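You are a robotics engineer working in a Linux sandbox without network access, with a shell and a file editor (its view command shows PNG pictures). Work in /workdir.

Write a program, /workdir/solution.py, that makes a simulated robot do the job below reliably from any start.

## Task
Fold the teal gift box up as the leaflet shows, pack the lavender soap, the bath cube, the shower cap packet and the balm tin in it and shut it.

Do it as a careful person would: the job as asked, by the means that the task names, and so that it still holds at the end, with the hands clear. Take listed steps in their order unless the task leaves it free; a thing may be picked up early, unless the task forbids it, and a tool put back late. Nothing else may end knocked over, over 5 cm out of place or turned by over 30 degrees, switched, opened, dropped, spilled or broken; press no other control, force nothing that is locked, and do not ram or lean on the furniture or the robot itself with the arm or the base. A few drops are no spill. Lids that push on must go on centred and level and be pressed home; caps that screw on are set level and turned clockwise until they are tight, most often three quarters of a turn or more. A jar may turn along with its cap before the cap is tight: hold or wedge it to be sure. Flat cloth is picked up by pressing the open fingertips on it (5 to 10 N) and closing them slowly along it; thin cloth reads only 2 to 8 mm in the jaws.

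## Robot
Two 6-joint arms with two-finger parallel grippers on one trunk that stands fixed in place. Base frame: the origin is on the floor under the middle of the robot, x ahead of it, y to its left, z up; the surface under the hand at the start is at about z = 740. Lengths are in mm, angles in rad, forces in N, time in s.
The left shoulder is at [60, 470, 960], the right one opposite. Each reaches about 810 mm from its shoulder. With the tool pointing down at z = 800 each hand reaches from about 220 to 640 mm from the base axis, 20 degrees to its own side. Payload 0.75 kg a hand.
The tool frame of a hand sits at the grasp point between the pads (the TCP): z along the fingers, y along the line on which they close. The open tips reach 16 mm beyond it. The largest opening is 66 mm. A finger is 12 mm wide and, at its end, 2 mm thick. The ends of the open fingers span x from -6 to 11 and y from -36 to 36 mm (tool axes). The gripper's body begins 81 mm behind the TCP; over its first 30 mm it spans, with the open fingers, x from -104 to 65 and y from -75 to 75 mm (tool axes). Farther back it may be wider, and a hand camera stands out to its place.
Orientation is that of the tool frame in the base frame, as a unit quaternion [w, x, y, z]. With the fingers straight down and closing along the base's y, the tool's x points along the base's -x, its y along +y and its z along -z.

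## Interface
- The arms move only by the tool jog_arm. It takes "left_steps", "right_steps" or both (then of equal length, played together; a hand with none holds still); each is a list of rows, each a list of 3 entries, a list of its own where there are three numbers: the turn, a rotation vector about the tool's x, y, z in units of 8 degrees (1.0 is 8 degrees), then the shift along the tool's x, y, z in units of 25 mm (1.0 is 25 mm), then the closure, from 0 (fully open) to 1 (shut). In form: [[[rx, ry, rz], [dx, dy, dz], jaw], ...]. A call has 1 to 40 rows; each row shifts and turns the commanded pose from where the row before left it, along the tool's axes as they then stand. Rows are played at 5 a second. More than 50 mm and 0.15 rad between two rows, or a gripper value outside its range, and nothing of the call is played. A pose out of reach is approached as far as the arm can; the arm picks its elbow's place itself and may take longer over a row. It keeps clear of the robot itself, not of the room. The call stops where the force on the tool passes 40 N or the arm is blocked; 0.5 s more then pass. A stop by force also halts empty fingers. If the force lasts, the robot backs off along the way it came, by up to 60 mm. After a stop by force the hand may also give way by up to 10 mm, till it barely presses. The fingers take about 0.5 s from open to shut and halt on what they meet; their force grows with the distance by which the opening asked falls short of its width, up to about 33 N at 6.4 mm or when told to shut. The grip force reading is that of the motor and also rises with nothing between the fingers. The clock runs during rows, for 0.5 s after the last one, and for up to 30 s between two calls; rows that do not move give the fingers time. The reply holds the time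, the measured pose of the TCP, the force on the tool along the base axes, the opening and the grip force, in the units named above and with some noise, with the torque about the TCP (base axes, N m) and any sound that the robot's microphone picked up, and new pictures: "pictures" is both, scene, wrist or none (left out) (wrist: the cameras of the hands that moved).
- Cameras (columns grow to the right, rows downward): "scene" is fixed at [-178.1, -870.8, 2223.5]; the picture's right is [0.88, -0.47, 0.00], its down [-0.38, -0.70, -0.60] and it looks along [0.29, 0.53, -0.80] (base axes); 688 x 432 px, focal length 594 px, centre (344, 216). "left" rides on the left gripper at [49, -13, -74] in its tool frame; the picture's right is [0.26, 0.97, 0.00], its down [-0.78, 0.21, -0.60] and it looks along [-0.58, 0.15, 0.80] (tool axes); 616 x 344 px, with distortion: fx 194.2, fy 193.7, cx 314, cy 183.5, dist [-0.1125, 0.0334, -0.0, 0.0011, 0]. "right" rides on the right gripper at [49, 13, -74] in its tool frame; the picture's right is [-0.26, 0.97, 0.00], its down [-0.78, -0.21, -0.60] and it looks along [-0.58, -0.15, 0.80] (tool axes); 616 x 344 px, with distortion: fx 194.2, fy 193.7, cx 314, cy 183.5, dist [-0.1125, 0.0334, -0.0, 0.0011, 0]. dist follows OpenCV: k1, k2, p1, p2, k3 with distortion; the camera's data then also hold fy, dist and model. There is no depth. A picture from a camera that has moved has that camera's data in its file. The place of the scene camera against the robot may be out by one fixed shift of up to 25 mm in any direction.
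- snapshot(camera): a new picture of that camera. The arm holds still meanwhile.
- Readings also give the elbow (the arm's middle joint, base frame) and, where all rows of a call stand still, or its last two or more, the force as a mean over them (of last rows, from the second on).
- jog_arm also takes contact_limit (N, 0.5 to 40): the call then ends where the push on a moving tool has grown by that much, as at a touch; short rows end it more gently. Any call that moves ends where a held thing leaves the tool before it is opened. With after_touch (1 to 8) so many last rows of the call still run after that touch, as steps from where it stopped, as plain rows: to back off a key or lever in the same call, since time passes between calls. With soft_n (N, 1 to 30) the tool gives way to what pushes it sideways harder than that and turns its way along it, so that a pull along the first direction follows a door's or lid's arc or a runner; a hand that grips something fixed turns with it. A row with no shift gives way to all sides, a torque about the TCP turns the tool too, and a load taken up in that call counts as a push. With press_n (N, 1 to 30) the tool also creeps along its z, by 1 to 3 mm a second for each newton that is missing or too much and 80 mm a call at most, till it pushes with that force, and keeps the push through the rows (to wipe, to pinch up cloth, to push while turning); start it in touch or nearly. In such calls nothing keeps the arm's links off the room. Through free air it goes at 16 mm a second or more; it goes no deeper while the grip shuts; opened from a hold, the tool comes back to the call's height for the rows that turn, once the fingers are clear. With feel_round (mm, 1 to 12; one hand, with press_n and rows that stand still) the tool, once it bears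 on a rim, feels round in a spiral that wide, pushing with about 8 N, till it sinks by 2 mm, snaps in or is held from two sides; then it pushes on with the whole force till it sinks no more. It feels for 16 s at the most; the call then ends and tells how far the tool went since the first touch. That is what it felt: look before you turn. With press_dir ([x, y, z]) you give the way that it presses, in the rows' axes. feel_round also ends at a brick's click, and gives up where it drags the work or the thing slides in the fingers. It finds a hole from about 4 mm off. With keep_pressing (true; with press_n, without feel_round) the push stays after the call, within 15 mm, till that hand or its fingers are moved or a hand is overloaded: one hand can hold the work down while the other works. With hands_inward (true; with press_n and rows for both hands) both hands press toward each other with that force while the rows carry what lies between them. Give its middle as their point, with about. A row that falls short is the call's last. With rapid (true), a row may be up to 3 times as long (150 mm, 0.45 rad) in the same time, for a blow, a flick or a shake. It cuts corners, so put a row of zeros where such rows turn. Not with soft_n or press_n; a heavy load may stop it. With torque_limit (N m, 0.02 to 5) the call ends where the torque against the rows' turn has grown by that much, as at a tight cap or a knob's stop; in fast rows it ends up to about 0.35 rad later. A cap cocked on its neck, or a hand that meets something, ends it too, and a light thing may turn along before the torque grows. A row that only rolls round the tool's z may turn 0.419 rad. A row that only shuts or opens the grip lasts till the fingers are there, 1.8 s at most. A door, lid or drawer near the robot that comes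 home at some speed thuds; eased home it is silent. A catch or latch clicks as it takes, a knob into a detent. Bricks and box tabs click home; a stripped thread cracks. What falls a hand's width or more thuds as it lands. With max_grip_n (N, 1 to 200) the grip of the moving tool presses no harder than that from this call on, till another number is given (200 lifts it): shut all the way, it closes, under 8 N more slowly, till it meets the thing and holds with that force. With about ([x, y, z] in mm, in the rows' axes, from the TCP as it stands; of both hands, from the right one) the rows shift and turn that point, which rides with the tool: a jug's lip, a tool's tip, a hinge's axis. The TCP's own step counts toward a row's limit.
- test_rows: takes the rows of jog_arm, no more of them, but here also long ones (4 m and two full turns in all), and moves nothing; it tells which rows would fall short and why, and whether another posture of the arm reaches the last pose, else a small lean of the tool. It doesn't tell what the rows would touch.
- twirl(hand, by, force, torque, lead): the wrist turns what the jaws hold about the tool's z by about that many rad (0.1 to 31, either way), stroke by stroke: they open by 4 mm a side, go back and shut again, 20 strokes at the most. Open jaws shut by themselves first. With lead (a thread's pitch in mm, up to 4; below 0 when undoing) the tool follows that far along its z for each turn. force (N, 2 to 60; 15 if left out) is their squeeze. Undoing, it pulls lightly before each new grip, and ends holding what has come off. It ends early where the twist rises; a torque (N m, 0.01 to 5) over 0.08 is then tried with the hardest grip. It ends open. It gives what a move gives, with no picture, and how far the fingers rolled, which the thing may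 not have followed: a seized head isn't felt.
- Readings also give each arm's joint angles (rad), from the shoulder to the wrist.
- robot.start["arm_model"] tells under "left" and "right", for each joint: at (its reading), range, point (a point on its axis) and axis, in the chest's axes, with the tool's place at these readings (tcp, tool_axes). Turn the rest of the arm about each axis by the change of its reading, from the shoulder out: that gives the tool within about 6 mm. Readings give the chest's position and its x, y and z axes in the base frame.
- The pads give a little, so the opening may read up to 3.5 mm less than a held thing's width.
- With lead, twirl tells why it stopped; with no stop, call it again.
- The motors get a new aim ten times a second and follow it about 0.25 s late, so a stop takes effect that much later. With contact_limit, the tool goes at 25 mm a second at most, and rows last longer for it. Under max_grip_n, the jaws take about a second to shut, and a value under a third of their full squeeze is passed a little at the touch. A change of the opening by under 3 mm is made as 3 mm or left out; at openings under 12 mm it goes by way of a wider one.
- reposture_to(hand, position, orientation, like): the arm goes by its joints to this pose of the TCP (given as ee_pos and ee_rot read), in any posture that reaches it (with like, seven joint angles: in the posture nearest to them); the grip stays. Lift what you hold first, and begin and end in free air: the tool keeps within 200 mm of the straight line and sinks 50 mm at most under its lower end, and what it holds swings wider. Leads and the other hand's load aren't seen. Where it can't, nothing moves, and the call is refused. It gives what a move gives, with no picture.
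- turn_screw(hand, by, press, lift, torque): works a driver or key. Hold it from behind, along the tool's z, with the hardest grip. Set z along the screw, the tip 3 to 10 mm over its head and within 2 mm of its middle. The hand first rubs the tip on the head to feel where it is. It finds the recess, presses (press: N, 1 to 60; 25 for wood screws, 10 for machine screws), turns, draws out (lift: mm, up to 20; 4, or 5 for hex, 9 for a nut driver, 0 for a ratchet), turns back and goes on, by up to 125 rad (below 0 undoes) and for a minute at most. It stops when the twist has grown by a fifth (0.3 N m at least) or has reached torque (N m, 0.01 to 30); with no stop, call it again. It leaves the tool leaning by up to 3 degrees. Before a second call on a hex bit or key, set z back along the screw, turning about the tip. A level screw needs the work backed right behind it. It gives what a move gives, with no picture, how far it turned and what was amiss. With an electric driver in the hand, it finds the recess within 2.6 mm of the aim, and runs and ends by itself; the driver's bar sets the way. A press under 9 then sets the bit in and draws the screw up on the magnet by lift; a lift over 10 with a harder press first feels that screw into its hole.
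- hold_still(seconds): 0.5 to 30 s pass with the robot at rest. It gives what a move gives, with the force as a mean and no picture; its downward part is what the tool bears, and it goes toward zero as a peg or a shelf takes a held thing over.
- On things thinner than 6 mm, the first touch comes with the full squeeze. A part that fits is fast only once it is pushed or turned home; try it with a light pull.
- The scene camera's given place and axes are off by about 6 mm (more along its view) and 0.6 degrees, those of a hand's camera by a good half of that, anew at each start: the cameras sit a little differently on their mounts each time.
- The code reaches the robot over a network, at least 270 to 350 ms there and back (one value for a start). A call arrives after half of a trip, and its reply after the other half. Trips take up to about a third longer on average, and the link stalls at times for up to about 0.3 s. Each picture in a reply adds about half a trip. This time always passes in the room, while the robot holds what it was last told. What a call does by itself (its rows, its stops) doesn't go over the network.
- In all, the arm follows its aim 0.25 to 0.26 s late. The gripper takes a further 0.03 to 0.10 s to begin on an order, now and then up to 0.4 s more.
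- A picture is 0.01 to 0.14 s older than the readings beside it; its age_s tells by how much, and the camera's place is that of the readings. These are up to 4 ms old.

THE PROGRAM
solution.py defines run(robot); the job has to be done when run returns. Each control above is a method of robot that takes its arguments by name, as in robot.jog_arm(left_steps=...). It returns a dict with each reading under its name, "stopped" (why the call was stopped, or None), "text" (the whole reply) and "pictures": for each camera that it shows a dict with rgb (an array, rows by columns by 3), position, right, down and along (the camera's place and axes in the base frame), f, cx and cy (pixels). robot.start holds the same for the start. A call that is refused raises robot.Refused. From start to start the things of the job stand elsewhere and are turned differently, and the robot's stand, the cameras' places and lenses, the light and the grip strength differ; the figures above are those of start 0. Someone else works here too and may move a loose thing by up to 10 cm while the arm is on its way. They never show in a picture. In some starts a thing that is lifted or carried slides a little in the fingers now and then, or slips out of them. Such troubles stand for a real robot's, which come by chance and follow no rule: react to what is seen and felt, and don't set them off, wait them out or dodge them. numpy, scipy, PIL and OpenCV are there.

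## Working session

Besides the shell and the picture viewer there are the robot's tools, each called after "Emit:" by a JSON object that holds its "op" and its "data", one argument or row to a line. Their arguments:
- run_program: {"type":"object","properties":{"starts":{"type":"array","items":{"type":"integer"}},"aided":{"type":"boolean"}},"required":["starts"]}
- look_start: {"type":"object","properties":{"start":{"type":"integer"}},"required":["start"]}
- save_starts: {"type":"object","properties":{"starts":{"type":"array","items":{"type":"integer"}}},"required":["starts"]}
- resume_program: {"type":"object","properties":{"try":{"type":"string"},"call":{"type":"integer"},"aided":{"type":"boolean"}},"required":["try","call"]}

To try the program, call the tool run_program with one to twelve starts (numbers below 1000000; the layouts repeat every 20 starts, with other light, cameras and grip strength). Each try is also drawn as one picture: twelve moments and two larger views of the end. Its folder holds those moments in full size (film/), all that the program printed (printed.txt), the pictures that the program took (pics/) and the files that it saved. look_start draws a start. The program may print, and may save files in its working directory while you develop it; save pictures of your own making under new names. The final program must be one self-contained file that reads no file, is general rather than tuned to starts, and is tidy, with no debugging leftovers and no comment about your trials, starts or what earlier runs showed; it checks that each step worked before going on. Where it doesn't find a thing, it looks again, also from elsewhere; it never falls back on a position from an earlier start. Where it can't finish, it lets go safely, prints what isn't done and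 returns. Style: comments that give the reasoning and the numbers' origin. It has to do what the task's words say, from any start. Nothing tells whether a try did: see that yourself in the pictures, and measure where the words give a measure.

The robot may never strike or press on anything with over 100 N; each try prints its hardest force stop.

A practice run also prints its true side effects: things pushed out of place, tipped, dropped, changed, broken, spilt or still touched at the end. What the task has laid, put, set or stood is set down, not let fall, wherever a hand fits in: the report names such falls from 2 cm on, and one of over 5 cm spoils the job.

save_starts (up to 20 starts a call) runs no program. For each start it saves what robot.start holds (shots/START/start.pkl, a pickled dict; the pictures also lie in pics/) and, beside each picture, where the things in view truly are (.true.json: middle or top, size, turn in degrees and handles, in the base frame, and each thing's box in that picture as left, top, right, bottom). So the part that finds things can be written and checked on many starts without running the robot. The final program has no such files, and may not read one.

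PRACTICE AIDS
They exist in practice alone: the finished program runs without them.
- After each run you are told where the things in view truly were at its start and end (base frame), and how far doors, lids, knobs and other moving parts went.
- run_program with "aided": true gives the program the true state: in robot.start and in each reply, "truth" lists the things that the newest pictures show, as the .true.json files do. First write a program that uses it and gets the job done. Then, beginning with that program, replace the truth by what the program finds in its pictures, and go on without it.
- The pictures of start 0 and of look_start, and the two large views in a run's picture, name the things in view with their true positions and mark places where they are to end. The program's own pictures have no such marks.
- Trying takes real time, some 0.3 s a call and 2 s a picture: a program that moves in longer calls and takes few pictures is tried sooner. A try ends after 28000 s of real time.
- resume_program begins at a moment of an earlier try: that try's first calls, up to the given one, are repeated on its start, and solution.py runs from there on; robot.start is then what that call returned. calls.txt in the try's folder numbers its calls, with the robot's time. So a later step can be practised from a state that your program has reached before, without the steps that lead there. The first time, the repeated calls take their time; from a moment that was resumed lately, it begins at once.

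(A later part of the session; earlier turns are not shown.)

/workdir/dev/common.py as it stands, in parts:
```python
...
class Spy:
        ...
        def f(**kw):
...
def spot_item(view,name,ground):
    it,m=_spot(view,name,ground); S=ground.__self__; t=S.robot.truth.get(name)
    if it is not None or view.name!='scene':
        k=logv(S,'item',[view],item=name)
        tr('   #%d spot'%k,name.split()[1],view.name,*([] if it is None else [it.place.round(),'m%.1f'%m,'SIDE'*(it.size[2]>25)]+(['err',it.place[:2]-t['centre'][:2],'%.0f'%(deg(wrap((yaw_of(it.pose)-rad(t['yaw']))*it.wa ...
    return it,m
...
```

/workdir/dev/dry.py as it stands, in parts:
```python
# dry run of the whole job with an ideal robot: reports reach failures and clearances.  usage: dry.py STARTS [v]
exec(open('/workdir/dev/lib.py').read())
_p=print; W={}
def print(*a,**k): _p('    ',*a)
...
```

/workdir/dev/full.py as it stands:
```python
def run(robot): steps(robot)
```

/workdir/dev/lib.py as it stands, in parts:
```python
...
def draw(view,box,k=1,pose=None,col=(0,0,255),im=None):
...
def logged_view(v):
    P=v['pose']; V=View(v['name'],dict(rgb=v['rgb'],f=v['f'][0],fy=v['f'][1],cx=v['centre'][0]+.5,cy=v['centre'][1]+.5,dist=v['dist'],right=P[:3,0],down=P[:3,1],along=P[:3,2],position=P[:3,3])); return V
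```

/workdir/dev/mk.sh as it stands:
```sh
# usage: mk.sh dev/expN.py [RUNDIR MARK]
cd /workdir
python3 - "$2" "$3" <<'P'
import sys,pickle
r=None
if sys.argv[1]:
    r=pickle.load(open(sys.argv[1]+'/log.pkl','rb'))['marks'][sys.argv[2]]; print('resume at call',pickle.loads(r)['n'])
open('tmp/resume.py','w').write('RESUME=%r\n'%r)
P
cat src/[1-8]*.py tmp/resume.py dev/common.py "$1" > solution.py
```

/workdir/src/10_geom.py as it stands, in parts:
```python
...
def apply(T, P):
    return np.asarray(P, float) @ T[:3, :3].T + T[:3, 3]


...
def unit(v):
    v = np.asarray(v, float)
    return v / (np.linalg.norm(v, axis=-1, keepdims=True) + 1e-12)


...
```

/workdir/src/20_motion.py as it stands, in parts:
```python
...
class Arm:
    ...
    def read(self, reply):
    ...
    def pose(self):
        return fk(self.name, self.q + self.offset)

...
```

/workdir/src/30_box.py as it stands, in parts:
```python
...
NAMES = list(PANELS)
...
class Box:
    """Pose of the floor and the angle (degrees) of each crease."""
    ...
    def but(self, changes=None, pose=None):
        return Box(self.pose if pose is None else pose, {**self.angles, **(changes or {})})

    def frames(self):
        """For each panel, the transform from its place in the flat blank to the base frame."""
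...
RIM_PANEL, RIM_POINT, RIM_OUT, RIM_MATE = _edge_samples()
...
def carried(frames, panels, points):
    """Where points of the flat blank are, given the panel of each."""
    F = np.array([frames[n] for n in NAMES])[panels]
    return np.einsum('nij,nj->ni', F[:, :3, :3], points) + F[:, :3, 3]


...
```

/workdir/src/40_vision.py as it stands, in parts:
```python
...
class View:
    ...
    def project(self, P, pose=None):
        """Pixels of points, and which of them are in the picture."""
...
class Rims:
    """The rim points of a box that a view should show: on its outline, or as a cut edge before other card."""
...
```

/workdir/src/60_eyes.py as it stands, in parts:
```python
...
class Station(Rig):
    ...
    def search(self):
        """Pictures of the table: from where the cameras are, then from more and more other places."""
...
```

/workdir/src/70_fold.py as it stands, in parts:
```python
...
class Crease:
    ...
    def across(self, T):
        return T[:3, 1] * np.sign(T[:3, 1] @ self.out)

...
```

```bash
cd /workdir; sed -i "s/'SIDE'\*(it.size\[2\]>25)/'SIDE'*int(it.size[2]>25)/" dev/common.py; cat runs/044_start*/trace.txt; cat dev/sheet.py dev/mont.py; python3 - <<'E'
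p='dev/lib.py'; s=open(p).read()
s=s.replace("dict(rgb=v['rgb'],","dict(rgb=v['rgb'] if 'rgb' in v else cv2.imdecode(v['jpg'],1),")
open(p,'w').write(s)
E
sh dev/mk.sh dev/full.py
```

```text
calibrated True [371.5  19.2] [371.0, 22.0, 741.0] {'left': array([-1. ,  0.3, -0.7,  1.2, -0.5, -5. ]), 'right': array([-1. , -0.1, -0.1,  1.3,  1.3, -4.8])}
== mark ready call 40 t 119.8
calibrated True [457.7 -20.2] [460.0, -18.0, 741.0] {'left': array([-0.6,  0.2, -0.4,  1. ,  0.5,  2.6]), 'right': array([ 0.3,  0.1,  0.1, -2.1,  1.2,  2.3])}
== mark ready call 40 t 117.5
calibrated True [441.7  58. ] [440.0, 63.0, 741.0] {'left': array([-1.9,  0.2, -0.1,  2.8, -2.1, -3.1]), 'right': array([-1.4, -0.2,  0.3,  2. ,  1.2, -1.9])}
== mark ready call 40 t 111.1
# usage: sheet.py RUN_DIR cols scale cams(comma) [tag regex] [crop x0,y0,x1,y1]
import sys,re,pickle,cv2,numpy as np
o=pickle.load(open(sys.argv[1]+'/log.pkl','rb')); cols=int(sys.argv[2]); k=float(sys.argv[3]); cams=sys.argv[4].split(','); pat=sys.argv[5] if len(sys.argv)>5 else '.'
crop=[int(x) for x in sys.argv[6].split(',')] if len(sys.argv)>6 else None
ims=[]
for i,s in enumerate(o['shots']):
    if not re.search(pat,'%d:%s'%(i,s['tag'])): continue
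    for v in s['views']:
        if v['name'] not in cams: continue
        im=((v['rgb'][...,::-1]/255.)**.7*255).astype('u1')
        if crop: im=im[crop[1]:crop[3],crop[0]:crop[2]]
        im=cv2.resize(im,None,fx=k,fy=k,interpolation=cv2.INTER_CUBIC if k>1 else cv2.INTER_AREA); cv2.putText(im,'%d:%s'%(i,s['tag']),(3,14),0,.5,(0,0,255),1); ims.append(im)
H=max(i.shape[0] for i in ims);W=max(i.shape[1] for i in ims)
ims=[cv2.copyMakeBorder(i,0,H-i.shape[0],0,W-i.shape[1],0) for i in ims]
while len(ims)%cols: ims.append(ims[0]*0)
cv2.imwrite('/workdir/tmp/v.png',np.vstack([np.hstack(ims[r:r+cols]) for r in range(0,len(ims),cols)]))
import sys,cv2,numpy as np
def mont(files,out,cols=3,scale=1.0):
    ims=[]
    for f in files:
        im=cv2.imread(f); im=cv2.resize(im,None,fx=scale,fy=scale,interpolation=cv2.INTER_CUBIC if scale>1 else cv2.INTER_AREA)
        cv2.putText(im,f.split('/')[-1][:-4],(3,14),0,.5,(0,0,255),1); ims.append(im)
    H=max(i.shape[0] for i in ims);W=max(i.shape[1] for i in ims)
    ims=[cv2.copyMakeBorder(i,0,H-i.shape[0],0,W-i.shape[1],0) for i in ims]
    while len(ims)%cols: ims.append(ims[0]*0)
    cv2.imwrite(out,np.vstack([np.hstack(ims[r:r+cols]) for r in range(0,len(ims),cols)]))
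if __name__=='__main__':
    mont(sys.argv[3:],'/workdir/tmp/v.png',int(sys.argv[1]),float(sys.argv[2]))
```

Emit:
{"op": "run_program", "data": {
  "starts": [19,0,12],
  "aided": true
}}

```text
start 19: the program ran to its end; ended at 2057 s after 591 calls; force stops 0; side effects: none; picture: runs/045_start19/film.png
truly, at the start (base frame, mm): teal gift box middle [440.0, 63.0, 741.0], turned -177.0 degrees; lavender soap middle [318.0, 325.0, 751.0], turned -116.0 degrees; teal gift box inside top [440.0, 62.0, 742.0], turned -177.0 degrees; bath cube middle [569.0, -326.0, 752.0], turned -103.0 degrees; shower cap packet middle [528.0, -432.0, 749.0], turned -101.0 degrees; balm tin middle [582.0, 297.0, 750.0], turned -24.0 degrees; teal gift box right lid wing middle [340.0, -155.0, 741.0], turned to 0.0 degrees (shut 90.0, open 0.0); teal gift box wall top middle [432.0, 197.0, 741.0], turned to -0.0 degrees (shut 90.0, open 0.0); teal gift box right front ear middle [312.0, 162.0, 741.0], turned to -0.0 degrees (shut 90.0, open 0.0); teal gift box front wall middle [434.0, 168.0, 741.0], turned to -0.0 degrees (shut 90.0, open 0.0); teal gift box inner wall middle [430.0, 224.0, 741.0], turned to -0.0 degrees (shut 90.0, open 0.0); teal gift box lid middle [452.0, -145.0, 741.0], turned to 0.0 degrees (shut 90.0, open 0.0); teal gift box lid flap middle [458.0, -242.0, 741.0], turned to 0.0 degrees (shut 90.0, open 0.0); teal gift box right back ear middle [325.0, -49.0, 741.0], turned to 0.0 degrees (shut 90.0, open 0.0); teal gift box right side middle [318.0, 56.0, 741.0], turned to 0.0 degrees (shut 90.0, open 0.0); teal gift box back wall middle [446.0, -43.0, 741.0], turned to -0.0 degrees (shut 90.0, open 0.0)
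truly, at the end (base frame, mm): teal gift box middle [387.0, 66.0, 741.0], turned -177.0 degrees; teal gift box wall top middle [384.0, 143.0, 793.0], turned to 83.7 degrees (shut 90.0, open 0.0); teal gift box right front ear middle [317.0, 140.0, 767.0], turned to 89.6 degrees (shut 90.0, open 0.0); teal gift box front wall middle [383.0, 145.0, 767.0], turned to 89.5 degrees (shut 90.0, open 0.0); teal gift box lid flap middle [384.0, 137.0, 776.0], turned to 89.2 degrees (shut 90.0, open 0.0); teal gift box inner wall middle [384.0, 140.0, 768.0], turned to 95.5 degrees (shut 90.0, open 0.0); teal gift box right lid wing middle [299.0, 60.0, 776.0], turned to 103.1 degrees (shut 90.0, open 0.0); teal gift box right side middle [291.0, 61.0, 767.0], turned to 89.4 degrees (shut 90.0, open 0.0); teal gift box lid middle [387.0, 60.0, 795.0], turned to 90.4 degrees (shut 90.0, open 0.0); teal gift box back wall middle [391.0, -15.0, 767.0], turned to 87.8 degrees (shut 90.0, open 0.0); teal gift box left side middle [483.0, 70.0, 767.0], turned to 89.2 degrees (shut 90.0, open 0.0)
truly, parts that move: teal gift box right lid wing turns from 90 (shut) to 0 (open) degrees: 0 at the start, -0.7 to 172 on the way, 103.1 at the end; teal gift box wall top turns from 90 (shut) to 0 (open) degrees: -0 at the start, -0.3 to 87.7 on the way, 83.7 at the end; teal gift box right front ear turns from 90 (shut) to 0 (open) degrees: -0 at the start, -39 to 147.3 on the way, 89.6 at the end; teal gift box front wall turns from 90 (shut) to 0 (open) degrees: -0 at the start, -0.2 to 90.5 on the way, 89.5 at the end; teal gift box inner wall turns from 90 (shut) to 0 (open) degrees: -0 at the start, -0 to 139.4 on the way, 95.5 at the end; teal gift box lid turns from 90 (shut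) to 0 (open) degrees: 0 at the start, -0.9 to 90.4 on the way, 90.4 at the end; teal gift box lid flap turns from 90 (shut) to 0 (open) degrees: 0 at the start, -3.5 to 134.7 on the way, 89.2 at the end; teal gift box right back ear turns from 90 (shut) to 0 (open) degrees: 0 at the start, -38.9 to 155.2 on the way, 91.2 at the end
Trying again: the balm tin would not show clearly
Trying again: the balm tin would not show clearly
Trying again: the balm tin would not show clearly
done

start 0: the program ran to its end; ended at 1916 s after 561 calls; force stops 11, the hardest at 40 N; side effects: none; picture: runs/045_start0/film.png
truly, at the start (base frame, mm): teal gift box middle [371.0, 22.0, 741.0], turned -149.0 degrees; lavender soap middle [511.0, 389.0, 751.0], turned -59.0 degrees; teal gift box inside top [371.0, 21.0, 742.0], turned -149.0 degrees; bath cube middle [369.0, -318.0, 752.0], turned 39.0 degrees; shower cap packet middle [520.0, -380.0, 749.0], turned -158.0 degrees; balm tin middle [269.0, 344.0, 750.0], turned 25.0 degrees; teal gift box left front ear middle [421.0, 176.0, 741.0], turned to -0.0 degrees (shut 90.0, open 0.0); teal gift box wall top middle [302.0, 138.0, 741.0], turned to -0.0 degrees (shut 90.0, open 0.0); teal gift box front wall middle [317.0, 113.0, 741.0], turned to -0.0 degrees (shut 90.0, open 0.0); teal gift box inner wall middle [288.0, 162.0, 741.0], turned to -0.0 degrees (shut 90.0, open 0.0); teal gift box right back ear middle [320.0, -130.0, 741.0], turned to 0.0 degrees (shut 90.0, open 0.0); teal gift box left side middle [476.0, 85.0, 741.0], turned to 0.0 degrees (shut 90.0, open 0.0); teal gift box back wall middle [425.0, -68.0, 741.0], turned to -0.0 degrees (shut 90.0, open 0.0); teal gift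 box right side middle [266.0, -40.0, 741.0], turned to 0.0 degrees (shut 90.0, open 0.0); teal gift box right lid wing middle [382.0, -217.0, 741.0], turned to 0.0 degrees (shut 90.0, open 0.0); teal gift box lid middle [477.0, -156.0, 741.0], turned to 0.0 degrees (shut 90.0, open 0.0)
truly, at the end (base frame, mm): teal gift box middle [442.0, 155.0, 741.0], turned -180.0 degrees; lavender soap middle [511.0, 389.0, 751.0], turned -59.0 degrees; teal gift box inside top [442.0, 154.0, 742.0], turned -180.0 degrees; bath cube middle [415.0, -508.0, 752.0], turned 0.0 degrees; shower cap packet middle [545.0, -447.0, 749.0], turned -180.0 degrees; balm tin middle [269.0, 344.0, 750.0], turned 25.0 degrees; teal gift box right front ear middle [333.0, 261.0, 765.0], turned to -10.5 degrees (shut 90.0, open 0.0); teal gift box wall top middle [441.0, 233.0, 793.0], turned to 87.0 degrees (shut 90.0, open 0.0); teal gift box front wall middle [441.0, 235.0, 767.0], turned to 89.5 degrees (shut 90.0, open 0.0); teal gift box inner wall middle [441.0, 230.0, 768.0], turned to 92.2 degrees (shut 90.0, open 0.0); teal gift box right side middle [339.0, 155.0, 766.0], turned to 75.4 degrees (shut 90.0, open 0.0); teal gift box lid flap middle [444.0, -150.0, 741.0], turned to 0.3 degrees (shut 90.0, open 0.0); teal gift box right back ear middle [335.0, 50.0, 765.0], turned to -10.4 degrees (shut 90.0, open 0.0); teal gift box right lid wing middle [330.0, -57.0, 741.0], turned to 0.6 degrees (shut 90.0, open 0.0); teal gift box left side middle [538.0, 156.0, 767.0], turned to 89.2 degrees (shut 90.0, open 0.0); teal gift box lid middle [443.0, -52.0, 741.0], turned to 0.0 degrees (shut 90.0, open 0.0)
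truly, parts that move: teal gift box left front ear turns from 90 (shut) to 0 (open) degrees: -0 at the start, -21.9 to 147.2 on the way, 89.6 at the end; teal gift box wall top turns from 90 (shut) to 0 (open) degrees: -0 at the start, -1 to 87.2 on the way, 87 at the end; teal gift box front wall turns from 90 (shut) to 0 (open) degrees: -0 at the start, -0.2 to 94 on the way, 89.5 at the end; teal gift box inner wall turns from 90 (shut) to 0 (open) degrees: -0 at the start, -0 to 127 on the way, 92.2 at the end; teal gift box right back ear turns from 90 (shut) to 0 (open) degrees: 0 at the start, -27.7 to 0.3 on the way, -10.4 at the end; teal gift box left side turns from 90 (shut) to 0 (open) degrees: 0 at the start, 0 to 146.9 on the way, 89.2 at the end; teal gift box back wall turns from 90 (shut) to 0 (open) degrees: -0 at the start, -2.2 to 0.3 on the way, -0 at the end; teal gift box right side turns from 90 (shut) to 0 (open) degrees: 0 at the start, 0 to 150.1 on the way, 75.4 at the end
Trying again: a move was cut short: stopped in row 11 (right hand): the arm was blocked (hand on something outside); the commanded pose is now the measured one
Trying again: a move was cut short: stopped in row 8 (right hand): the arm was blocked (hand on something outside); the commanded pose is now the measured one
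Trying again: a move was cut short: stopped in row 5 (right hand): the force on the tool passed its limit at 40 N (the readings are from after the stop); the commanded pose is now the measured one
Trying again: a move was cut short: stopped in row 5 (right hand): the force on the tool passed its limit at 40 N (the readings are from after the stop); the commanded pose is now the measured one
Trying again: a move was cut short: stopped in row 4 (right hand): the force on the tool passed its limit at 40 N (the readings are from after the stop); the commanded pose is now the measured one
Trying again: a move was cut short: stopped in row 25 (left hand): the force on the tool passed its limit at 40 N (the readings are from after the stop); the commanded pose is now the measured one
Trying again: a move was cut short: stopped in row 24 (left hand): the force on the tool passed its limit at 40 N (the readings are from after the stop); the commanded pose is now the measured one
Trying again: a move was cut short: stopped in row 23 (left hand): the force on the tool passed its limit at 40 N (the readings are from after the stop); the commanded pose is now the measured one
Trying again: a move was cut short: stopped in row 3 (left hand): the force on the tool passed its limit at 40 N (the readings are from after the stop); the commanded pose is now the measured one
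Trying again: a move was cut short: stopped in row 23 (left hand): the force on the tool passed its limit at 40 N (the readings are from after the stop); the commanded pose is now the measured one
Trying again: a move was cut short: stopped in row 23 (left hand): the force on the tool passed its limit at 40 N (the readings are from after the stop); the commanded pose is now the measured one
NOT DONE the back wall is not up

start 12: the program ran to its end; ended at 1686 s after 498 calls; force stops 0; side effects: none; picture: runs/045_start12/film.png
truly, at the start (base frame, mm): teal gift box middle [460.0, -18.0, 741.0], turned -173.0 degrees; lavender soap middle [474.0, 337.0, 751.0], turned -93.0 degrees; teal gift box inside top [460.0, -19.0, 742.0], turned -173.0 degrees; bath cube middle [647.0, -354.0, 752.0], turned -13.0 degrees; shower cap packet middle [572.0, -274.0, 751.0], turned -90.0 degrees; balm tin middle [388.0, 340.0, 750.0], turned 11.0 degrees; teal gift box inner wall middle [441.0, 143.0, 741.0], turned to -0.0 degrees (shut 90.0, open 0.0); teal gift box wall top middle [445.0, 116.0, 741.0], turned to -0.0 degrees (shut 90.0, open 0.0); teal gift box front wall middle [448.0, 88.0, 741.0], turned to -0.0 degrees (shut 90.0, open 0.0); teal gift box right front ear middle [327.0, 74.0, 741.0], turned to -0.0 degrees (shut 90.0, open 0.0); teal gift box right side middle [339.0, -32.0, 741.0], turned to -0.0 degrees (shut 90.0, open 0.0); teal gift box right back ear middle [352.0, -136.0, 741.0], turned to 0.0 degrees (shut 90.0, open 0.0); teal gift box left front ear middle [569.0, 103.0, 741.0], turned to -0.0 degrees (shut 90.0, open 0.0); teal gift box right lid wing middle [373.0, -241.0, 741.0], turned to 0.0 degrees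 (shut 90.0, open 0.0); teal gift box left side middle [582.0, -3.0, 741.0], turned to 0.0 degrees (shut 90.0, open 0.0); teal gift box back wall middle [473.0, -122.0, 741.0], turned to -0.0 degrees (shut 90.0, open 0.0)
truly, at the end (base frame, mm): teal gift box middle [394.0, 51.0, 741.0], turned 174.0 degrees; lavender soap middle [424.0, 19.0, 753.0], turned 83.0 degrees; teal gift box inside top [394.0, 50.0, 742.0], turned 174.0 degrees; bath cube middle [545.0, -446.0, 752.0], turned -90.0 degrees; shower cap packet middle [418.0, -508.0, 749.0], turned 180.0 degrees; balm tin middle [394.0, 420.0, 750.0], turned 18.0 degrees; teal gift box lid flap middle [363.0, -221.0, 818.0], turned to 81.0 degrees (shut 90.0, open 0.0); teal gift box right lid wing middle [284.0, -139.0, 796.0], turned to 103.4 degrees (shut 90.0, open 0.0); teal gift box right front ear middle [298.0, 168.0, 765.0], turned to -14.7 degrees (shut 90.0, open 0.0); teal gift box lid middle [371.0, -151.0, 776.0], turned to -1.2 degrees (shut 90.0, open 0.0); teal gift box wall top middle [403.0, 128.0, 793.0], turned to 85.0 degrees (shut 90.0, open 0.0); teal gift box left lid wing middle [459.0, -159.0, 796.0], turned to 103.2 degrees (shut 90.0, open 0.0); teal gift box front wall middle [403.0, 130.0, 767.0], turned to 89.5 degrees (shut 90.0, open 0.0); teal gift box inner wall middle [402.0, 125.0, 768.0], turned to 94.2 degrees (shut 90.0, open 0.0); teal gift box right side middle [293.0, 62.0, 767.0], turned to 78.5 degrees (shut 90.0, open 0.0); teal gift box right back ear middle [276.0, -41.0, 765.0], turned to -13.3 degrees (shut 90.0, open 0.0)
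truly, parts that move: teal gift box inner wall turns from 90 (shut) to 0 (open) degrees: -0 at the start, -0.1 to 138.6 on the way, 94.2 at the end; teal gift box wall top turns from 90 (shut) to 0 (open) degrees: -0 at the start, -0.1 to 87.3 on the way, 85 at the end; teal gift box front wall turns from 90 (shut) to 0 (open) degrees: -0 at the start, -0.2 to 90.6 on the way, 89.5 at the end; teal gift box right front ear turns from 90 (shut) to 0 (open) degrees: -0 at the start, -28.6 to 0.3 on the way, -14.7 at the end; teal gift box right side turns from 90 (shut) to 0 (open) degrees: -0 at the start, -0 to 150.6 on the way, 78.5 at the end; teal gift box right back ear turns from 90 (shut) to 0 (open) degrees: 0 at the start, -28.6 to 0.4 on the way, -13.3 at the end; teal gift box left front ear turns from 90 (shut) to 0 (open) degrees: -0 at the start, -38.6 to 147.3 on the way, 89.6 at the end; teal gift box right lid wing turns from 90 (shut) to 0 (open) degrees: 0 at the start, 0 to 172 on the way, 103.4 at the end
Trying again: the bath cube lies where no hand can take it
Trying again: the bath cube lies where no hand can take it
Trying again: the bath cube lies where no hand can take it
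Trying again: the bath cube lies where no hand can take it
Trying again: the bath cube lies where no hand can take it
Trying again: the bath cube lies where no hand can take it
NOT DONE not everything is packed
```

```bash
cd /workdir; cat runs/045_start19/trace.txt | cut -c1-150
```

```text
calibrated True [441.8  58. ] [440.0, 63.0, 741.0] {'left': array([-1.9,  0.2, -0.1,  2.8, -2.1, -3.1]), 'right': array([-1.4, -0.1,  0.3,  2. ,  1.2,
== mark ready call 40 t 110.3
   #0 spot soap scene [324. 323. 740.] m2.9  err [ 6.  -1.7] -5
   #1 spot cube scene [ 563. -329.  740.] m1.4  err [-5.5 -2.7] -7
   #2 spot tin scene [588. 289. 740.] m0.6  err [ 6.3 -8.2] -8
   #3 spot cap scene [ 520. -432.  740.] m1.7  err [-8.  -0.1] -7
   #4 spot cube right [ 565. -332.  740.] m0.5  err [-3.6 -5.8] -1
[58]#5 v3 442,58,-178 !off [ 1.6 -4.8] tilt 0 
   #6 spot cube right [ 520. -556.  740.] m0.7  err [-6.4 -5.2] -1
   #7 spot soap left [324. 322. 740.] m0.6  err [ 6.4 -3. ] -1
[74]#8 v3 442,58,-178 !off [ 1.9 -5. ] tilt 0 
   #9 spot soap left [310. 511. 740.] m0.6  err [ 8.3 -1.8] -1
   #10 spot tin left [588. 290. 740.] m0.4  err [ 6.3 -6.9] -0
[88]#11 v3 442,58,-178 !off [ 1.8 -4.8] tilt 0 
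   #12 spot tin left [542. 452. 740.] m0.4  err [ 8.3 -5.4] 7
== mark clear call 89 t 232.9
[97]#13 v2 393,50,-180 !off [ 1.6 -4. ] tilt 0 
[105]#14 v2 394,53,180 !off [ 2.3 -3.5] tilt 0 side-:3
[116]#15 v2 396,56,180 !off [ 2.1 -3.5] tilt 0 side-:3
[124]#16 v2 384,47,-180 !off [ 1.4 -3.5] tilt 0 
[134]#17 v2 388,46,-177 !off [ 2.6 -3.1] tilt 0 side-:17
[144]#18 v3 387,45,-176 !off [ 2.3 -3.1] tilt 0 side-:90 ear_f-:-8 ear_b-:-11
== mark sideF call 145 t 402.3
[156]#19 v3 413,49,-178 !off [ 2.4 -4.3] tilt 0 
[168]#20 v3 415,54,-178 !off [ 2.1 -4.4] tilt 0 side+:5
[177]#21 v2 416,53,-179 !off [ 1.3 -5.1] tilt 0 side+:17
[185]#22 v2 419,46,180 !off [ 2.3 -5. ] tilt 0 side+:91 ear_f+:-1(!-19) ear_b+:-19
== mark sideN call 186 t 530.8
[195]#23 v2 398,55,180 !off [ 1.9 -3.9] tilt 0 ear_f+:-1(!-19)
[206]#24 v2 397,52,180 !off [ 2.3 -3.5] tilt 0 ear_f-:86 side-:89
== mark earfF call 207 t 616.6
[214]#25 v2 397,51,180 !off [ 2.3 -3.8] tilt 0 ear_f+:87 side+:90
== mark earfN call 215 t 656.5
[224]#26 v2 387,-11,-179 !off [-0.1 -3.7] tilt 0 
[234]#27 v2 386,-9,180 !off [ 0.6 -3.5] tilt 0 ear_b-:93 side-:88
== mark earbF call 235 t 738.2
[242]#28 v2 386,-9,180 !off [ 0.5 -4. ] tilt 0 ear_b+:93 side+:89
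== mark earbN call 243 t 777.4
[252]#29 v2 392,60,178 !off [ 2. -3.] tilt 0 
[263]#30 v2 392,58,179 inner:1
[273]#31 v3 392,57,179 !off [ 1.8 -3.3] tilt 0 inner:9
[281]#32 v3 392,57,179 !off [ 1.5 -3.1] tilt 0 front:43 inner:12
== mark front call 282 t 899.7
[292]#33 v3 390,57,178 !off [ 1.3 -3.3] tilt 0 inner:69 front:36
   SOUND 307 click, click
[312]#34 v2 389,59,178 front:92(!90)
== mark inner call 313 t 1013.0
[324]#35 v2 390,60,178 flap:0
[332]#36 v2 390,61,178 !off [ 1.6 -3.1] tilt 0 flap:9
[345]#37 v3 389,61,178 !off [ 1.5 -4.2] tilt 0 flap:23
[354]#38 v3 389,62,178 !off [ 1.4 -3.1] tilt 0 back:35 lid:6 flap:25
== mark back call 355 t 1155.1
[366]#39 v4 389,63,178 !off [ 0.9 -3.5] tilt 0 wing-:65 back:33 lid:6 flap:11
[376]#40 v3 389,62,178 !off [ 1.4 -3.3] tilt 0 wing-:102 back:33 lid:3 flap:12
== mark wingF call 377 t 1254.5
[386]#41 v3 390,63,178 wing+:66 back:34 lid:2 flap:4
[397]#42 v4 390,63,178 !off [ 1.7 -3.1] tilt 0 wing+:104 back:29 lid:5 flap:5
== mark wingN call 398 t 1350.0
[407]#43 v3 389,61,178 !off [ 1.8 -4. ] tilt 0 flap:81 back:15 lid:4
== mark flap call 408 t 1395.0
   #44 spot soap left [310. 511. 740.] m0.7  err [ 8.1 -1.7] 0
[430]#45 v4 390,58,178 !off [ 1.8 -4.8] tilt 0 
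   #46 spot soap left [424.  30. 742.] m1.1  err [ 2.  -4.9] -1
   #47 spot cube right [ 520. -556.  740.] m0.8  err [-5.9 -4.9] 0
[447]#48 v3 389,58,178 !off [ 1.3 -4. ] tilt 0 
   #49 spot cube right [356.  95. 742.] m0.6  err [ 2.2 -2.2] -3
   #50 spot tin left [542. 451. 740.] m0.4  err [ 8.2 -5.7] -1
   #51 spot tin left [542. 451. 740.] m0.4  err [ 8.2 -5.6] 7
   #52 spot tin left [542. 451. 740.] m0.4  err [ 8.4 -5.9] -1
   #53 spot tin left [542. 452. 740.] m0.4  err [ 8.3 -5.4] 7
   #54 spot tin left [542. 451. 740.] m0.4  err [ 8.2 -5.8] -1
   #55 spot tin left [542. 452. 740.] m0.4  err [ 8.3 -5.5] 6
   MISHAP 460
[470]#56 v4 389,60,178 
   #57 spot tin left [542. 451. 740.] m0.4  err [ 8.3 -5.8] -2
   #58 spot tin left [542. 451. 740.] m0.4  err [ 8.4 -5.6] 6
   #59 spot tin left [542. 451. 740.] m0.4  err [ 8.5 -5.9] -2
   #60 spot tin left [542. 452. 740.] m0.5  err [ 8.1 -5.3] 5
   #61 spot tin left [542. 451. 740.] m0.3  err [ 8.2 -5.8] -4
   #62 spot tin left [542. 451. 740.] m0.4  err [ 8.2 -5.7] 4
   MISHAP 482
[492]#63 v4 390,59,178 
   #64 spot tin left [542. 451. 740.] m0.4  err [ 8.2 -5.7] -4
   #65 spot tin left [542. 452. 740.] m0.4  err [ 8.3 -5.3] 3
   #66 spot tin left [542. 451. 740.] m0.4  err [ 8.2 -5.6] -5
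   #67 spot tin left [542. 451. 740.] m0.5  err [ 8.4 -5.6] 3
   #68 spot tin left [542. 451. 740.] m0.4  err [ 8.2 -5.7] -5
   #69 spot tin left [542. 452. 740.] m0.4  err [ 8.1 -5.4] 2
   MISHAP 504
[514]#70 v4 390,60,178 
   #71 spot tin left [542. 451. 740.] m0.4  err [ 8.3 -5.9] -6
   #72 spot tin left [542. 452. 740.] m0.3  err [ 8.2 -5.4] 2
   #73 spot tin left [542. 451. 740.] m0.4  err [ 8.1 -5.9] -6
   #74 spot tin left [542. 452. 740.] m0.4  err [ 8.3 -5.4] 1
   #75 spot tin left [542. 451. 740.] m0.4  err [ 8.  -5.8] -7
   #76 spot tin left [542. 451. 740.] m0.4  err [ 8.  -5.5] 0
[542]#77 v3 390,57,178 !off [ 2.5 -5.1] tilt 0 
   #78 spot tin left [426.  92. 742.] m0.6  err [ 2.6 -3.7] 8
   #79 spot cap right [ 523. -438.  740.] m0.7  err [-5.1 -5.8] -1
[561]#80 v3 389,57,178 !off [ 1.5 -4.8] tilt 0 
   #81 spot cap right [354.  29. 742.] m0.8  err [ 1.7 -2.1] -0
== mark pack call 562 t 1915.8
[573]#82 v3 389,61,-178 !off [ 2.2 -3.2] tilt 0 lid:49 back:90 flap:65
[589]#83 v4 388,65,-178 lid:90 back:88
== mark shut call 590 t 2051.9
```

```bash
cd /workdir; for s in 0 12; do grep -v "spot.*m0\.[0-9]" runs/045_start$s/trace.txt | cut -c1-170 | sed -n '1,/mark front/p'; echo; done
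```

```text
calibrated True [371.3  19.5] [371.0, 22.0, 741.0] {'left': array([-1. ,  0.3, -0.6,  1.2, -0.6, -5. ]), 'right': array([-1. , -0.1, -0.1,  1.3,  1.3, -4.8])}
== mark ready call 40 t 119.2
   #0 spot soap scene [513. 383. 740.] m2.1  err [ 2.2 -6. ] -1
   #1 spot cube scene [ 359. -328.  740.] m3.7  err [ -9.7 -10.4] -32
   #2 spot tin scene [274. 343. 740.] m1.2  err [ 4.6 -1.2] 8
   #3 spot cap scene [ 512. -393.  740.] m3.5  err [ -8.1 -13. ] -11
   #4 spot cube left
   #5 spot cap left
   #6 spot cube right [ 364. -320.  740.] m2.5  err [-5.4 -1.8] 2
   #7 spot cap right [ 520. -380.  740.] m2.9  err [-0.   0.3] 6
[57]#9 v4 371,20,-150 
[69]#12 v3 371,20,-150 
== mark clear call 70 t 194.8
[82]#14 v4 389,49,-167 !off [ 1.  -3.5] tilt 0 
[93]#15 v3 392,52,-173 !off [ 1.  -3.3] tilt 0 
[102]#16 v2 383,48,-177 !off [ 1.  -3.6] tilt 0 
[118]#17 v4 383,51,-177 !off [ 0.9 -4.4] tilt 0 side-:5
[130]#18 v4 383,51,-174 !off [ 1.1 -3.9] tilt 0 side-:18
[140]#19 v3 383,49,-173 !off [ 2.5 -4.3] tilt 0 side-:89 ear_f-:-6(!-9) ear_b-:-9
== mark sideF call 141 t 427.5
[150]#20 v2 408,50,-177 !off [ 2.  -3.2] tilt 0 
[163]#21 v4 409,49,-177 !off [-0.7 -6.6] tilt 0 side+:4
[175]#22 v4 412,49,-179 !off [-1.  -6.3] tilt 0 side+:16
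[185]#23 v3 414,43,-179 !off [-0.3 -5.9] tilt 0 side+:131(!90) ear_f+:-5(!-13) ear_b+:-25(!-13)
== mark sideN call 186 t 579.6
[195]#24 v2 401,57,180 !off [ 3.1 -4.2] tilt 0 ear_f+:-5(!-12) side+:131(!89)
[205]#25 v2 400,52,180 !off [ 1.  -4.5] tilt 0 ear_f-:87 side-:88 ear_b+:-25(!-12)
== mark earfF call 206 t 661.7
[215]#26 v3 404,49,178 !off [ 0.4 -3.6] tilt 0 ear_f+:183(!-12) side+:132(!89) ear_b+:-25(!-12) ear_f-:87(!41)
== mark earfN call 216 t 707.8
[225]#27 v2 391,-6,-179 !off [-0.3 -3.4] tilt 0 ear_f-:87(!41) ear_f+:183(!-12)
[236]#28 v2 388,-3,180 ear_b-:94 side-:88 ear_f-:87(!41) ear_f+:183(!-12) side+:132(!89)
== mark earbF call 237 t 795.1
   STOP 241 stopped in row 11 (right hand): the arm was blocked (hand on something outside); the commanded pose is now the
   MISHAP 241
[251]#29 v3 398,5,-175 !off [-1.4 -5.2] tilt 0 ear_b+:-1(!-12) ear_f+:183(!-12) ear_f-:87(!41) side+:132(!89)
[261]#30 v3 381,-12,-177 !off [-0.1 -3.6] tilt 0 ear_f-:87(!42) ear_f+:183(!-12) side+:132(!89)
   STOP 268 stopped in row 8 (right hand): the arm was blocked (hand on something outside); the commanded pose is now the 
   MISHAP 268
[278]#31 v3 391,5,-169 !off [-0.7 -4.3] tilt 0 ear_b+:-1(!-12) ear_f+:183(!-12) ear_f-:87(!45) side+:132(!89)
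[290]#32 v4 380,-13,-176 !off [ 0.8 -4. ] tilt 0 ear_f-:87(!41) ear_f+:183(!-12) side-:88(!82) side+:132(!89) ear_b+:-1(!-12)
[301]#33 v2 393,7,-167 ear_b+:212(!-12) side+:131(!88) ear_f-:87(!42) ear_f+:183(!-12) ear_b-:94(!48)
== mark earbN call 302 t 1035.7
[313]#34 v3 382,54,-175 ear_f-:87(!48) ear_b+:212(!-12) ear_f+:183(!-12) side-:88(!77) side+:131(!88) ear_b-:94(!49)
[324]#35 v3 377,60,-177 ear_f-:87(!56) ear_f+:183(!-12) side-:88(!77) side+:131(!88)
[335]#36 v3 381,62,-178 !off [ 1.2 -3.1] tilt 0 ear_f-:87(!56) ear_f+:183(!-12) side+:131(!88) side-:88(!77)
[355]#37 v4 381,56,-178 !off [ 0.6 -3.5] tilt 0 inner:10 ear_b-:94(!49) ear_b+:212(!-12) side+:131(!88) ear_f-:87(!56) side-:88(!77) ear_f+:183(!-12)
[365]#38 v4 382,56,-178 !off [ 2.1 -3.5] tilt 0 front:42 inner:13 ear_b-:94(!49) ear_b+:212(!-12) side+:131(!80) side-:88(!71) ear_f-:87(!67) ear_f+:183(!-14)
== mark front call 366 t 1240.7

calibrated True [457.9 -20.3] [460.0, -18.0, 741.0] {'left': array([-0.6,  0.2, -0.4,  1. ,  0.5,  2.6]), 'right': array([ 0.3,  0.1,  0.1, -2.1,  1.2,  2.3])}
== mark ready call 40 t 117.2
   #0 spot soap scene [470. 327. 740.] m2.5  err [ -4.1 -10.4] 12
   #3 spot cap scene [ 568. -277.  742.] m1.2  err [-3.7 -2.8] 5
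[59]#5 v3 457,-20,-173 
[70]#8 v3 458,-20,-173 
[83]#11 v4 458,-20,-173 
[95]#14 v3 458,-20,-173 
== mark clear call 96 t 268.1
[104]#16 v2 398,39,-176 
[113]#17 v2 385,49,-179 
[122]#18 v2 385,54,-179 side-:3
[133]#19 v3 385,56,-178 !off [-1.2 -3.3] tilt 0 side-:16
[141]#20 v2 380,55,-175 side-:85 ear_f-:-1(!-4) ear_b-:-4
[151]#21 v3 379,53,-175 side-:92 ear_f-:-16(!-19) ear_b-:-19
== mark sideF call 152 t 450.8
[161]#22 v2 413,49,-178 !off [-1.9 -3.3] tilt 0 
[172]#23 v3 415,47,-179 !off [-2.1 -4.4] tilt 0 side+:13
[180]#24 v2 418,39,179 !off [-1.4 -4.2] tilt 0 side+:127(!90) ear_f+:-4(!-13) ear_b+:-24(!-13)
== mark sideN call 181 t 554.8
[190]#25 v2 398,54,179 ear_f+:-4(!-13) side+:127(!89)
[201]#26 v2 397,52,180 ear_f-:85 side-:92 ear_b+:-24(!-13)
== mark earfF call 202 t 640.5
[212]#27 v3 394,50,-180 !off [-3.7 -3.6] tilt 0 ear_f+:184(!-13) side+:129(!89) ear_b+:-24(!-13)
== mark earfN call 213 t 689.2
[226]#28 v4 389,-10,-179 !off [-1.6 -3.4] tilt 0 ear_f+:184(!-13) side+:129(!89) ear_b+:-24(!-13)
[236]#29 v2 387,-7,-180 ear_b-:94 side-:92 ear_f+:184(!-13) side+:129(!89)
== mark earbF call 237 t 785.5
[249]#30 v4 386,-6,-180 ear_b+:184(!-13) side+:118(!89) ear_f+:184(!-13)
== mark earbN call 250 t 845.4
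[259]#31 v2 394,59,179 ear_f+:184(!-13)
[272]#32 v3 393,53,179 inner:9 ear_b+:184(!-13) side+:118(!89) ear_f+:184(!-13)
[282]#33 v4 393,51,179 !off [-0.6 -3.7] tilt 0 front:42 inner:14(!11) ear_b+:184(!-13) side+:118(!80) ear_f+:184(!-14)
== mark front call 283 t 953.9
```

```bash
cd /workdir; cat > dev/show.py <<'E'
# usage: show.py RUN k [k...]  -> tmp/v.png : logged views with the fitted model (red) and true angles (green)
exec(open('/workdir/dev/lib.py').read())
o=pickle.load(open(sys.argv[1]+'/log.pkl','rb')); ims=[]
for k in map(int,sys.argv[2:]):
    s=o['shots'][k]
    for v in s['views']:
        V=logged_view(v); z=2 if V.name=='scene' else 1
        im=cv2.resize(((V.rgb[...,::-1]/255.)**.75*255).astype('u1'),None,fx=z,fy=z,interpolation=cv2.INTER_CUBIC)
        b=Box(*s['fit'])
        if any(abs(b.angles[n]-a)>4 for n,a in s['ang'].items()): draw(V,b.but(s['ang']),z,col=(0,255,0),im=im)
        draw(V,b,z,im=im)
        if z==2:
            c=(V.project(apply(b.pose,(0,50,0)))[0]*2).astype(int); x0=int(np.clip(c[0]-308,0,im.shape[1]-616)); y0=int(np.clip(c[1]-172,0,im.shape[0]-344)); im=im[y0:y0+344,x0:x0+616].copy()
        cv2.putText(im,'%d:%s %s'%(k,s['tag'],V.name),(3,14),0,.5,(0,0,255),1); ims.append(im)
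while len(ims)%2: ims.append(ims[0]*0)
cv2.imwrite('/workdir/tmp/v.png',np.vstack([np.hstack(ims[r:r+2]) for r in range(0,len(ims),2)]))
E
python3 dev/show.py runs/045_start12 24 27
```

```text
(no output)
```

View /workdir/tmp/v.png

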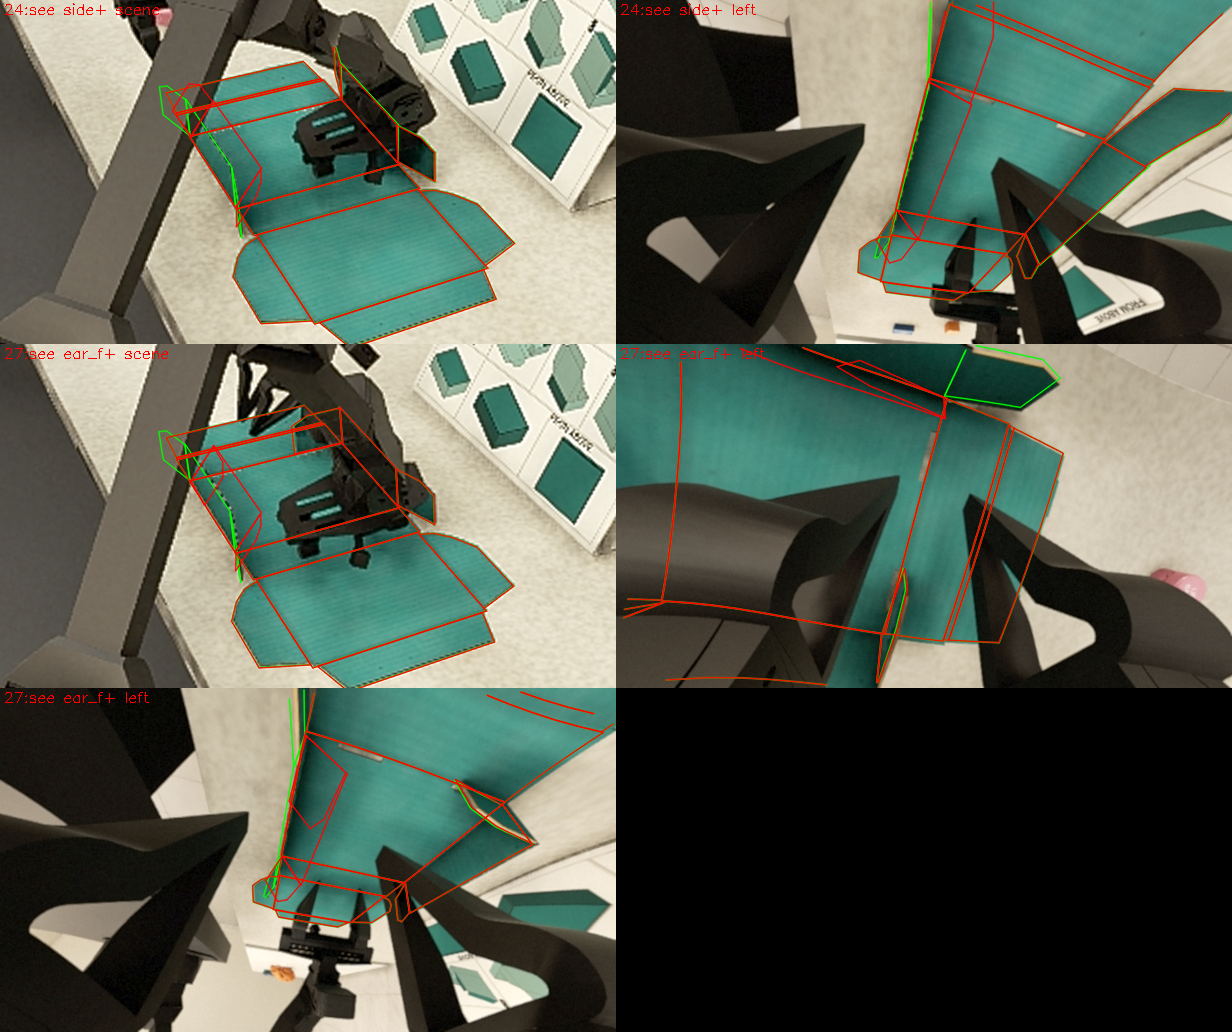

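```bash
cd /workdir; python3 - <<'E'
exec(open('dev/lib.py').read())
o=pickle.load(open('runs/045_start12/log.pkl','rb'))
def crop(k,i,x,y,w=100,h=70,z=6):
    V=logged_view(o['shots'][k]['views'][i]); return cv2.resize(V.rgb[y:y+h,x:x+w,::-1],None,fx=z,fy=z,interpolation=cv2.INTER_NEAREST)
cv2.imwrite('tmp/v.png',np.vstack([np.hstack([crop(27,1,360,0),crop(24,1,260,60)]),np.hstack([crop(27,2,440,80),crop(17,1,200,20)])]))
E
```

```text
(no output)
```

View /workdir/tmp/v.png

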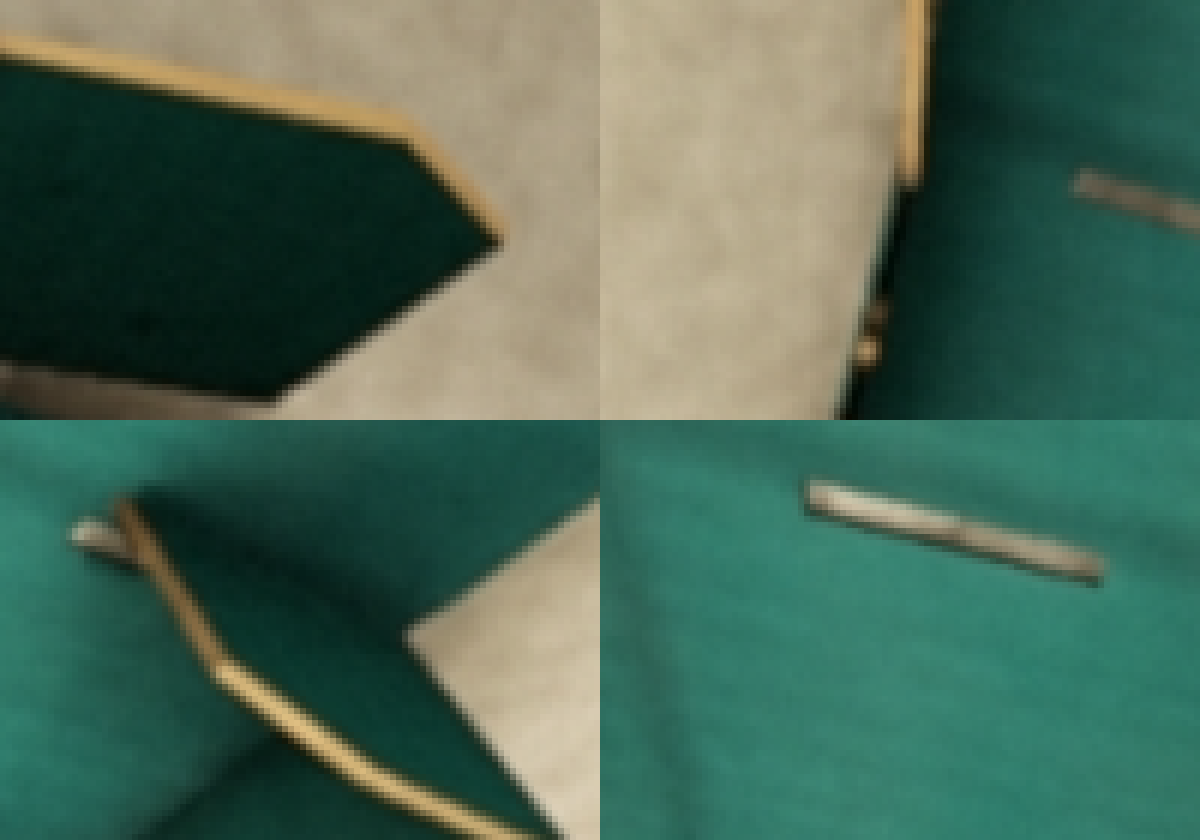

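```bash
cd /workdir; cat > dev/t27.py <<'E'
exec(open('/workdir/dev/lib.py').read())
from collections import defaultdict
C=defaultdict(list); O=defaultdict(list)
for run,last in(('runs/045_start19',99),('runs/045_start12',23),('runs/045_start0',22)):
    o=pickle.load(open(run+'/log.pkl','rb'))
    for k,s in enumerate(o['shots'][:last]):
        if not s['tag'].startswith('see'): continue
        b=Box(*s['fit']).but(s['ang']); F=b.frames()
        for v in s['views']:
            if v['name']=='scene': continue
            V=logged_view(v); R=Rims(V,F).search(4)
            P=carried(F,R.panel,R.local); near=np.linalg.norm(P-V.pose[:3,3],axis=1)
            idx=[np.argmin(np.linalg.norm(RIM_POINT[:,:2]-l[:2],axis=1)+1000*(RIM_PANEL!=p)) for l,p in zip(R.local,R.panel)]
            out=carried(F,R.panel,R.local+RIM_OUT[idx])-P; face=(out*unit(V.pose[:3,3]-P)).sum(1)
            dark=R.across(V.dark,np.arange(-3,4.),1).max(1)>.5
            d=((R.found-R.uv)*R.normal).sum(1)*near/194
            for i in range(len(P)):
                if dark[i] or near[i]>260: continue
                o_=RIM_OUT[idx[i]]; key=(NAMES[R.panel[i]].rstrip('+-'),'x' if abs(o_[0])>.9 else 'y' if abs(o_[1])>.9 else 'd','h' if RIM_MATE[idx[i]]>=0 else '')
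                if R.cut[i]: C[key].append(R.good[i])
                elif R.good[i]: O[key].append((face[i],d[i]))
for k in sorted(set(C)|set(O)):
    a=np.array(O[k]).reshape(-1,2); m=lambda z:'%5.2f(%d)'%(np.median(z),len(z)) if len(z) else '  -'
    print(k,'cut found %.2f(%d)'%(np.mean(C[k] or [0]),len(C[k])),'outline mm: hidden face',m(a[a[:,0]<0,1]),'face 0-.5',m(a[(a[:,0]>0)&(a[:,0]<.5),1]),'face>.5',m(a[a[:,0]>.5,1]))
E
python3 dev/t27.py
```

```text
('back', 'x', '') cut found 0.00(0) outline mm: hidden face  0.46(53) face 0-.5  0.32(9) face>.5   -
('back', 'y', 'h') cut found 0.00(0) outline mm: hidden face  0.47(6) face 0-.5   - face>.5  1.99(39)
('ear_b', 'd', '') cut found 0.34(41) outline mm: hidden face -0.02(13) face 0-.5 -3.54(3) face>.5 -2.49(2)
('ear_b', 'x', '') cut found 0.05(42) outline mm: hidden face -0.19(69) face 0-.5 -0.12(20) face>.5   -
('ear_b', 'y', '') cut found 0.00(6) outline mm: hidden face  0.11(32) face 0-.5   - face>.5   -
('ear_b', 'y', 'h') cut found 0.00(0) outline mm: hidden face -2.92(17) face 0-.5   - face>.5  3.45(2)
('ear_f', 'd', '') cut found 0.58(19) outline mm: hidden face  0.22(39) face 0-.5  0.17(9) face>.5 -2.67(15)
('ear_f', 'x', '') cut found 0.08(39) outline mm: hidden face  0.14(175) face 0-.5  0.24(58) face>.5 -1.57(96)
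('ear_f', 'y', '') cut found 0.00(0) outline mm: hidden face  1.01(37) face 0-.5 -0.75(41) face>.5   -
('ear_f', 'y', 'h') cut found 0.00(0) outline mm: hidden face -0.14(14) face 0-.5  0.76(1) face>.5   -
('flap', 'x', '') cut found 1.00(5) outline mm: hidden face -0.24(95) face 0-.5  2.18(14) face>.5  1.78(5)
('flap', 'y', '') cut found 0.20(15) outline mm: hidden face  1.24(55) face 0-.5  0.77(51) face>.5  0.69(22)
('flap', 'y', 'h') cut found 0.00(0) outline mm: hidden face  0.07(21) face 0-.5   - face>.5  2.71(1)
('floor', 'x', 'h') cut found 0.00(0) outline mm: hidden face  0.09(2) face 0-.5 -2.72(1) face>.5   -
('front', 'x', '') cut found 0.00(0) outline mm: hidden face  1.24(146) face 0-.5  1.90(12) face>.5   -
('front', 'y', 'h') cut found 0.00(0) outline mm: hidden face  2.39(4) face 0-.5  0.76(24) face>.5  0.93(234)
('inner', 'x', '') cut found 0.00(0) outline mm: hidden face -0.14(125) face 0-.5 -0.15(10) face>.5   -
('inner', 'y', '') cut found 0.09(11) outline mm: hidden face -0.43(124) face 0-.5 -0.40(16) face>.5  0.34(11)
('inner', 'y', 'h') cut found 0.00(0) outline mm: hidden face -0.09(6) face 0-.5  3.24(24) face>.5  3.59(85)
('lid', 'x', 'h') cut found 0.00(0) outline mm: hidden face -0.13(106) face 0-.5  0.89(21) face>.5   -
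('lid', 'y', 'h') cut found 0.00(0) outline mm: hidden face  1.89(43) face 0-.5 -0.22(5) face>.5  0.23(20)
('side', 'x', '') cut found 0.08(24) outline mm: hidden face  0.05(818) face 0-.5  0.10(198) face>.5 -0.14(124)
('side', 'x', 'h') cut found 0.00(0) outline mm: hidden face -0.47(3) face 0-.5   - face>.5   -
('side', 'y', 'h') cut found 0.00(0) outline mm: hidden face  0.75(11) face 0-.5  0.97(22) face>.5 -0.26(5)
('top', 'y', 'h') cut found 0.00(0) outline mm: hidden face  0.59(273) face 0-.5  2.48(2) face>.5 -0.30(5)
('wing', 'd', '') cut found 0.00(0) outline mm: hidden face -0.73(48) face 0-.5 -0.59(29) face>.5  0.36(5)
('wing', 'x', '') cut found 0.18(17) outline mm: hidden face -0.52(27) face 0-.5  0.29(36) face>.5 -0.66(2)
('wing', 'x', 'h') cut found 0.00(0) outline mm: hidden face  0.08(43) face 0-.5  0.71(39) face>.5  1.92(10)
('wing', 'y', '') cut found 1.00(9) outline mm: hidden face  0.52(26) face 0-.5  0.23(30) face>.5 -1.98(40)
```

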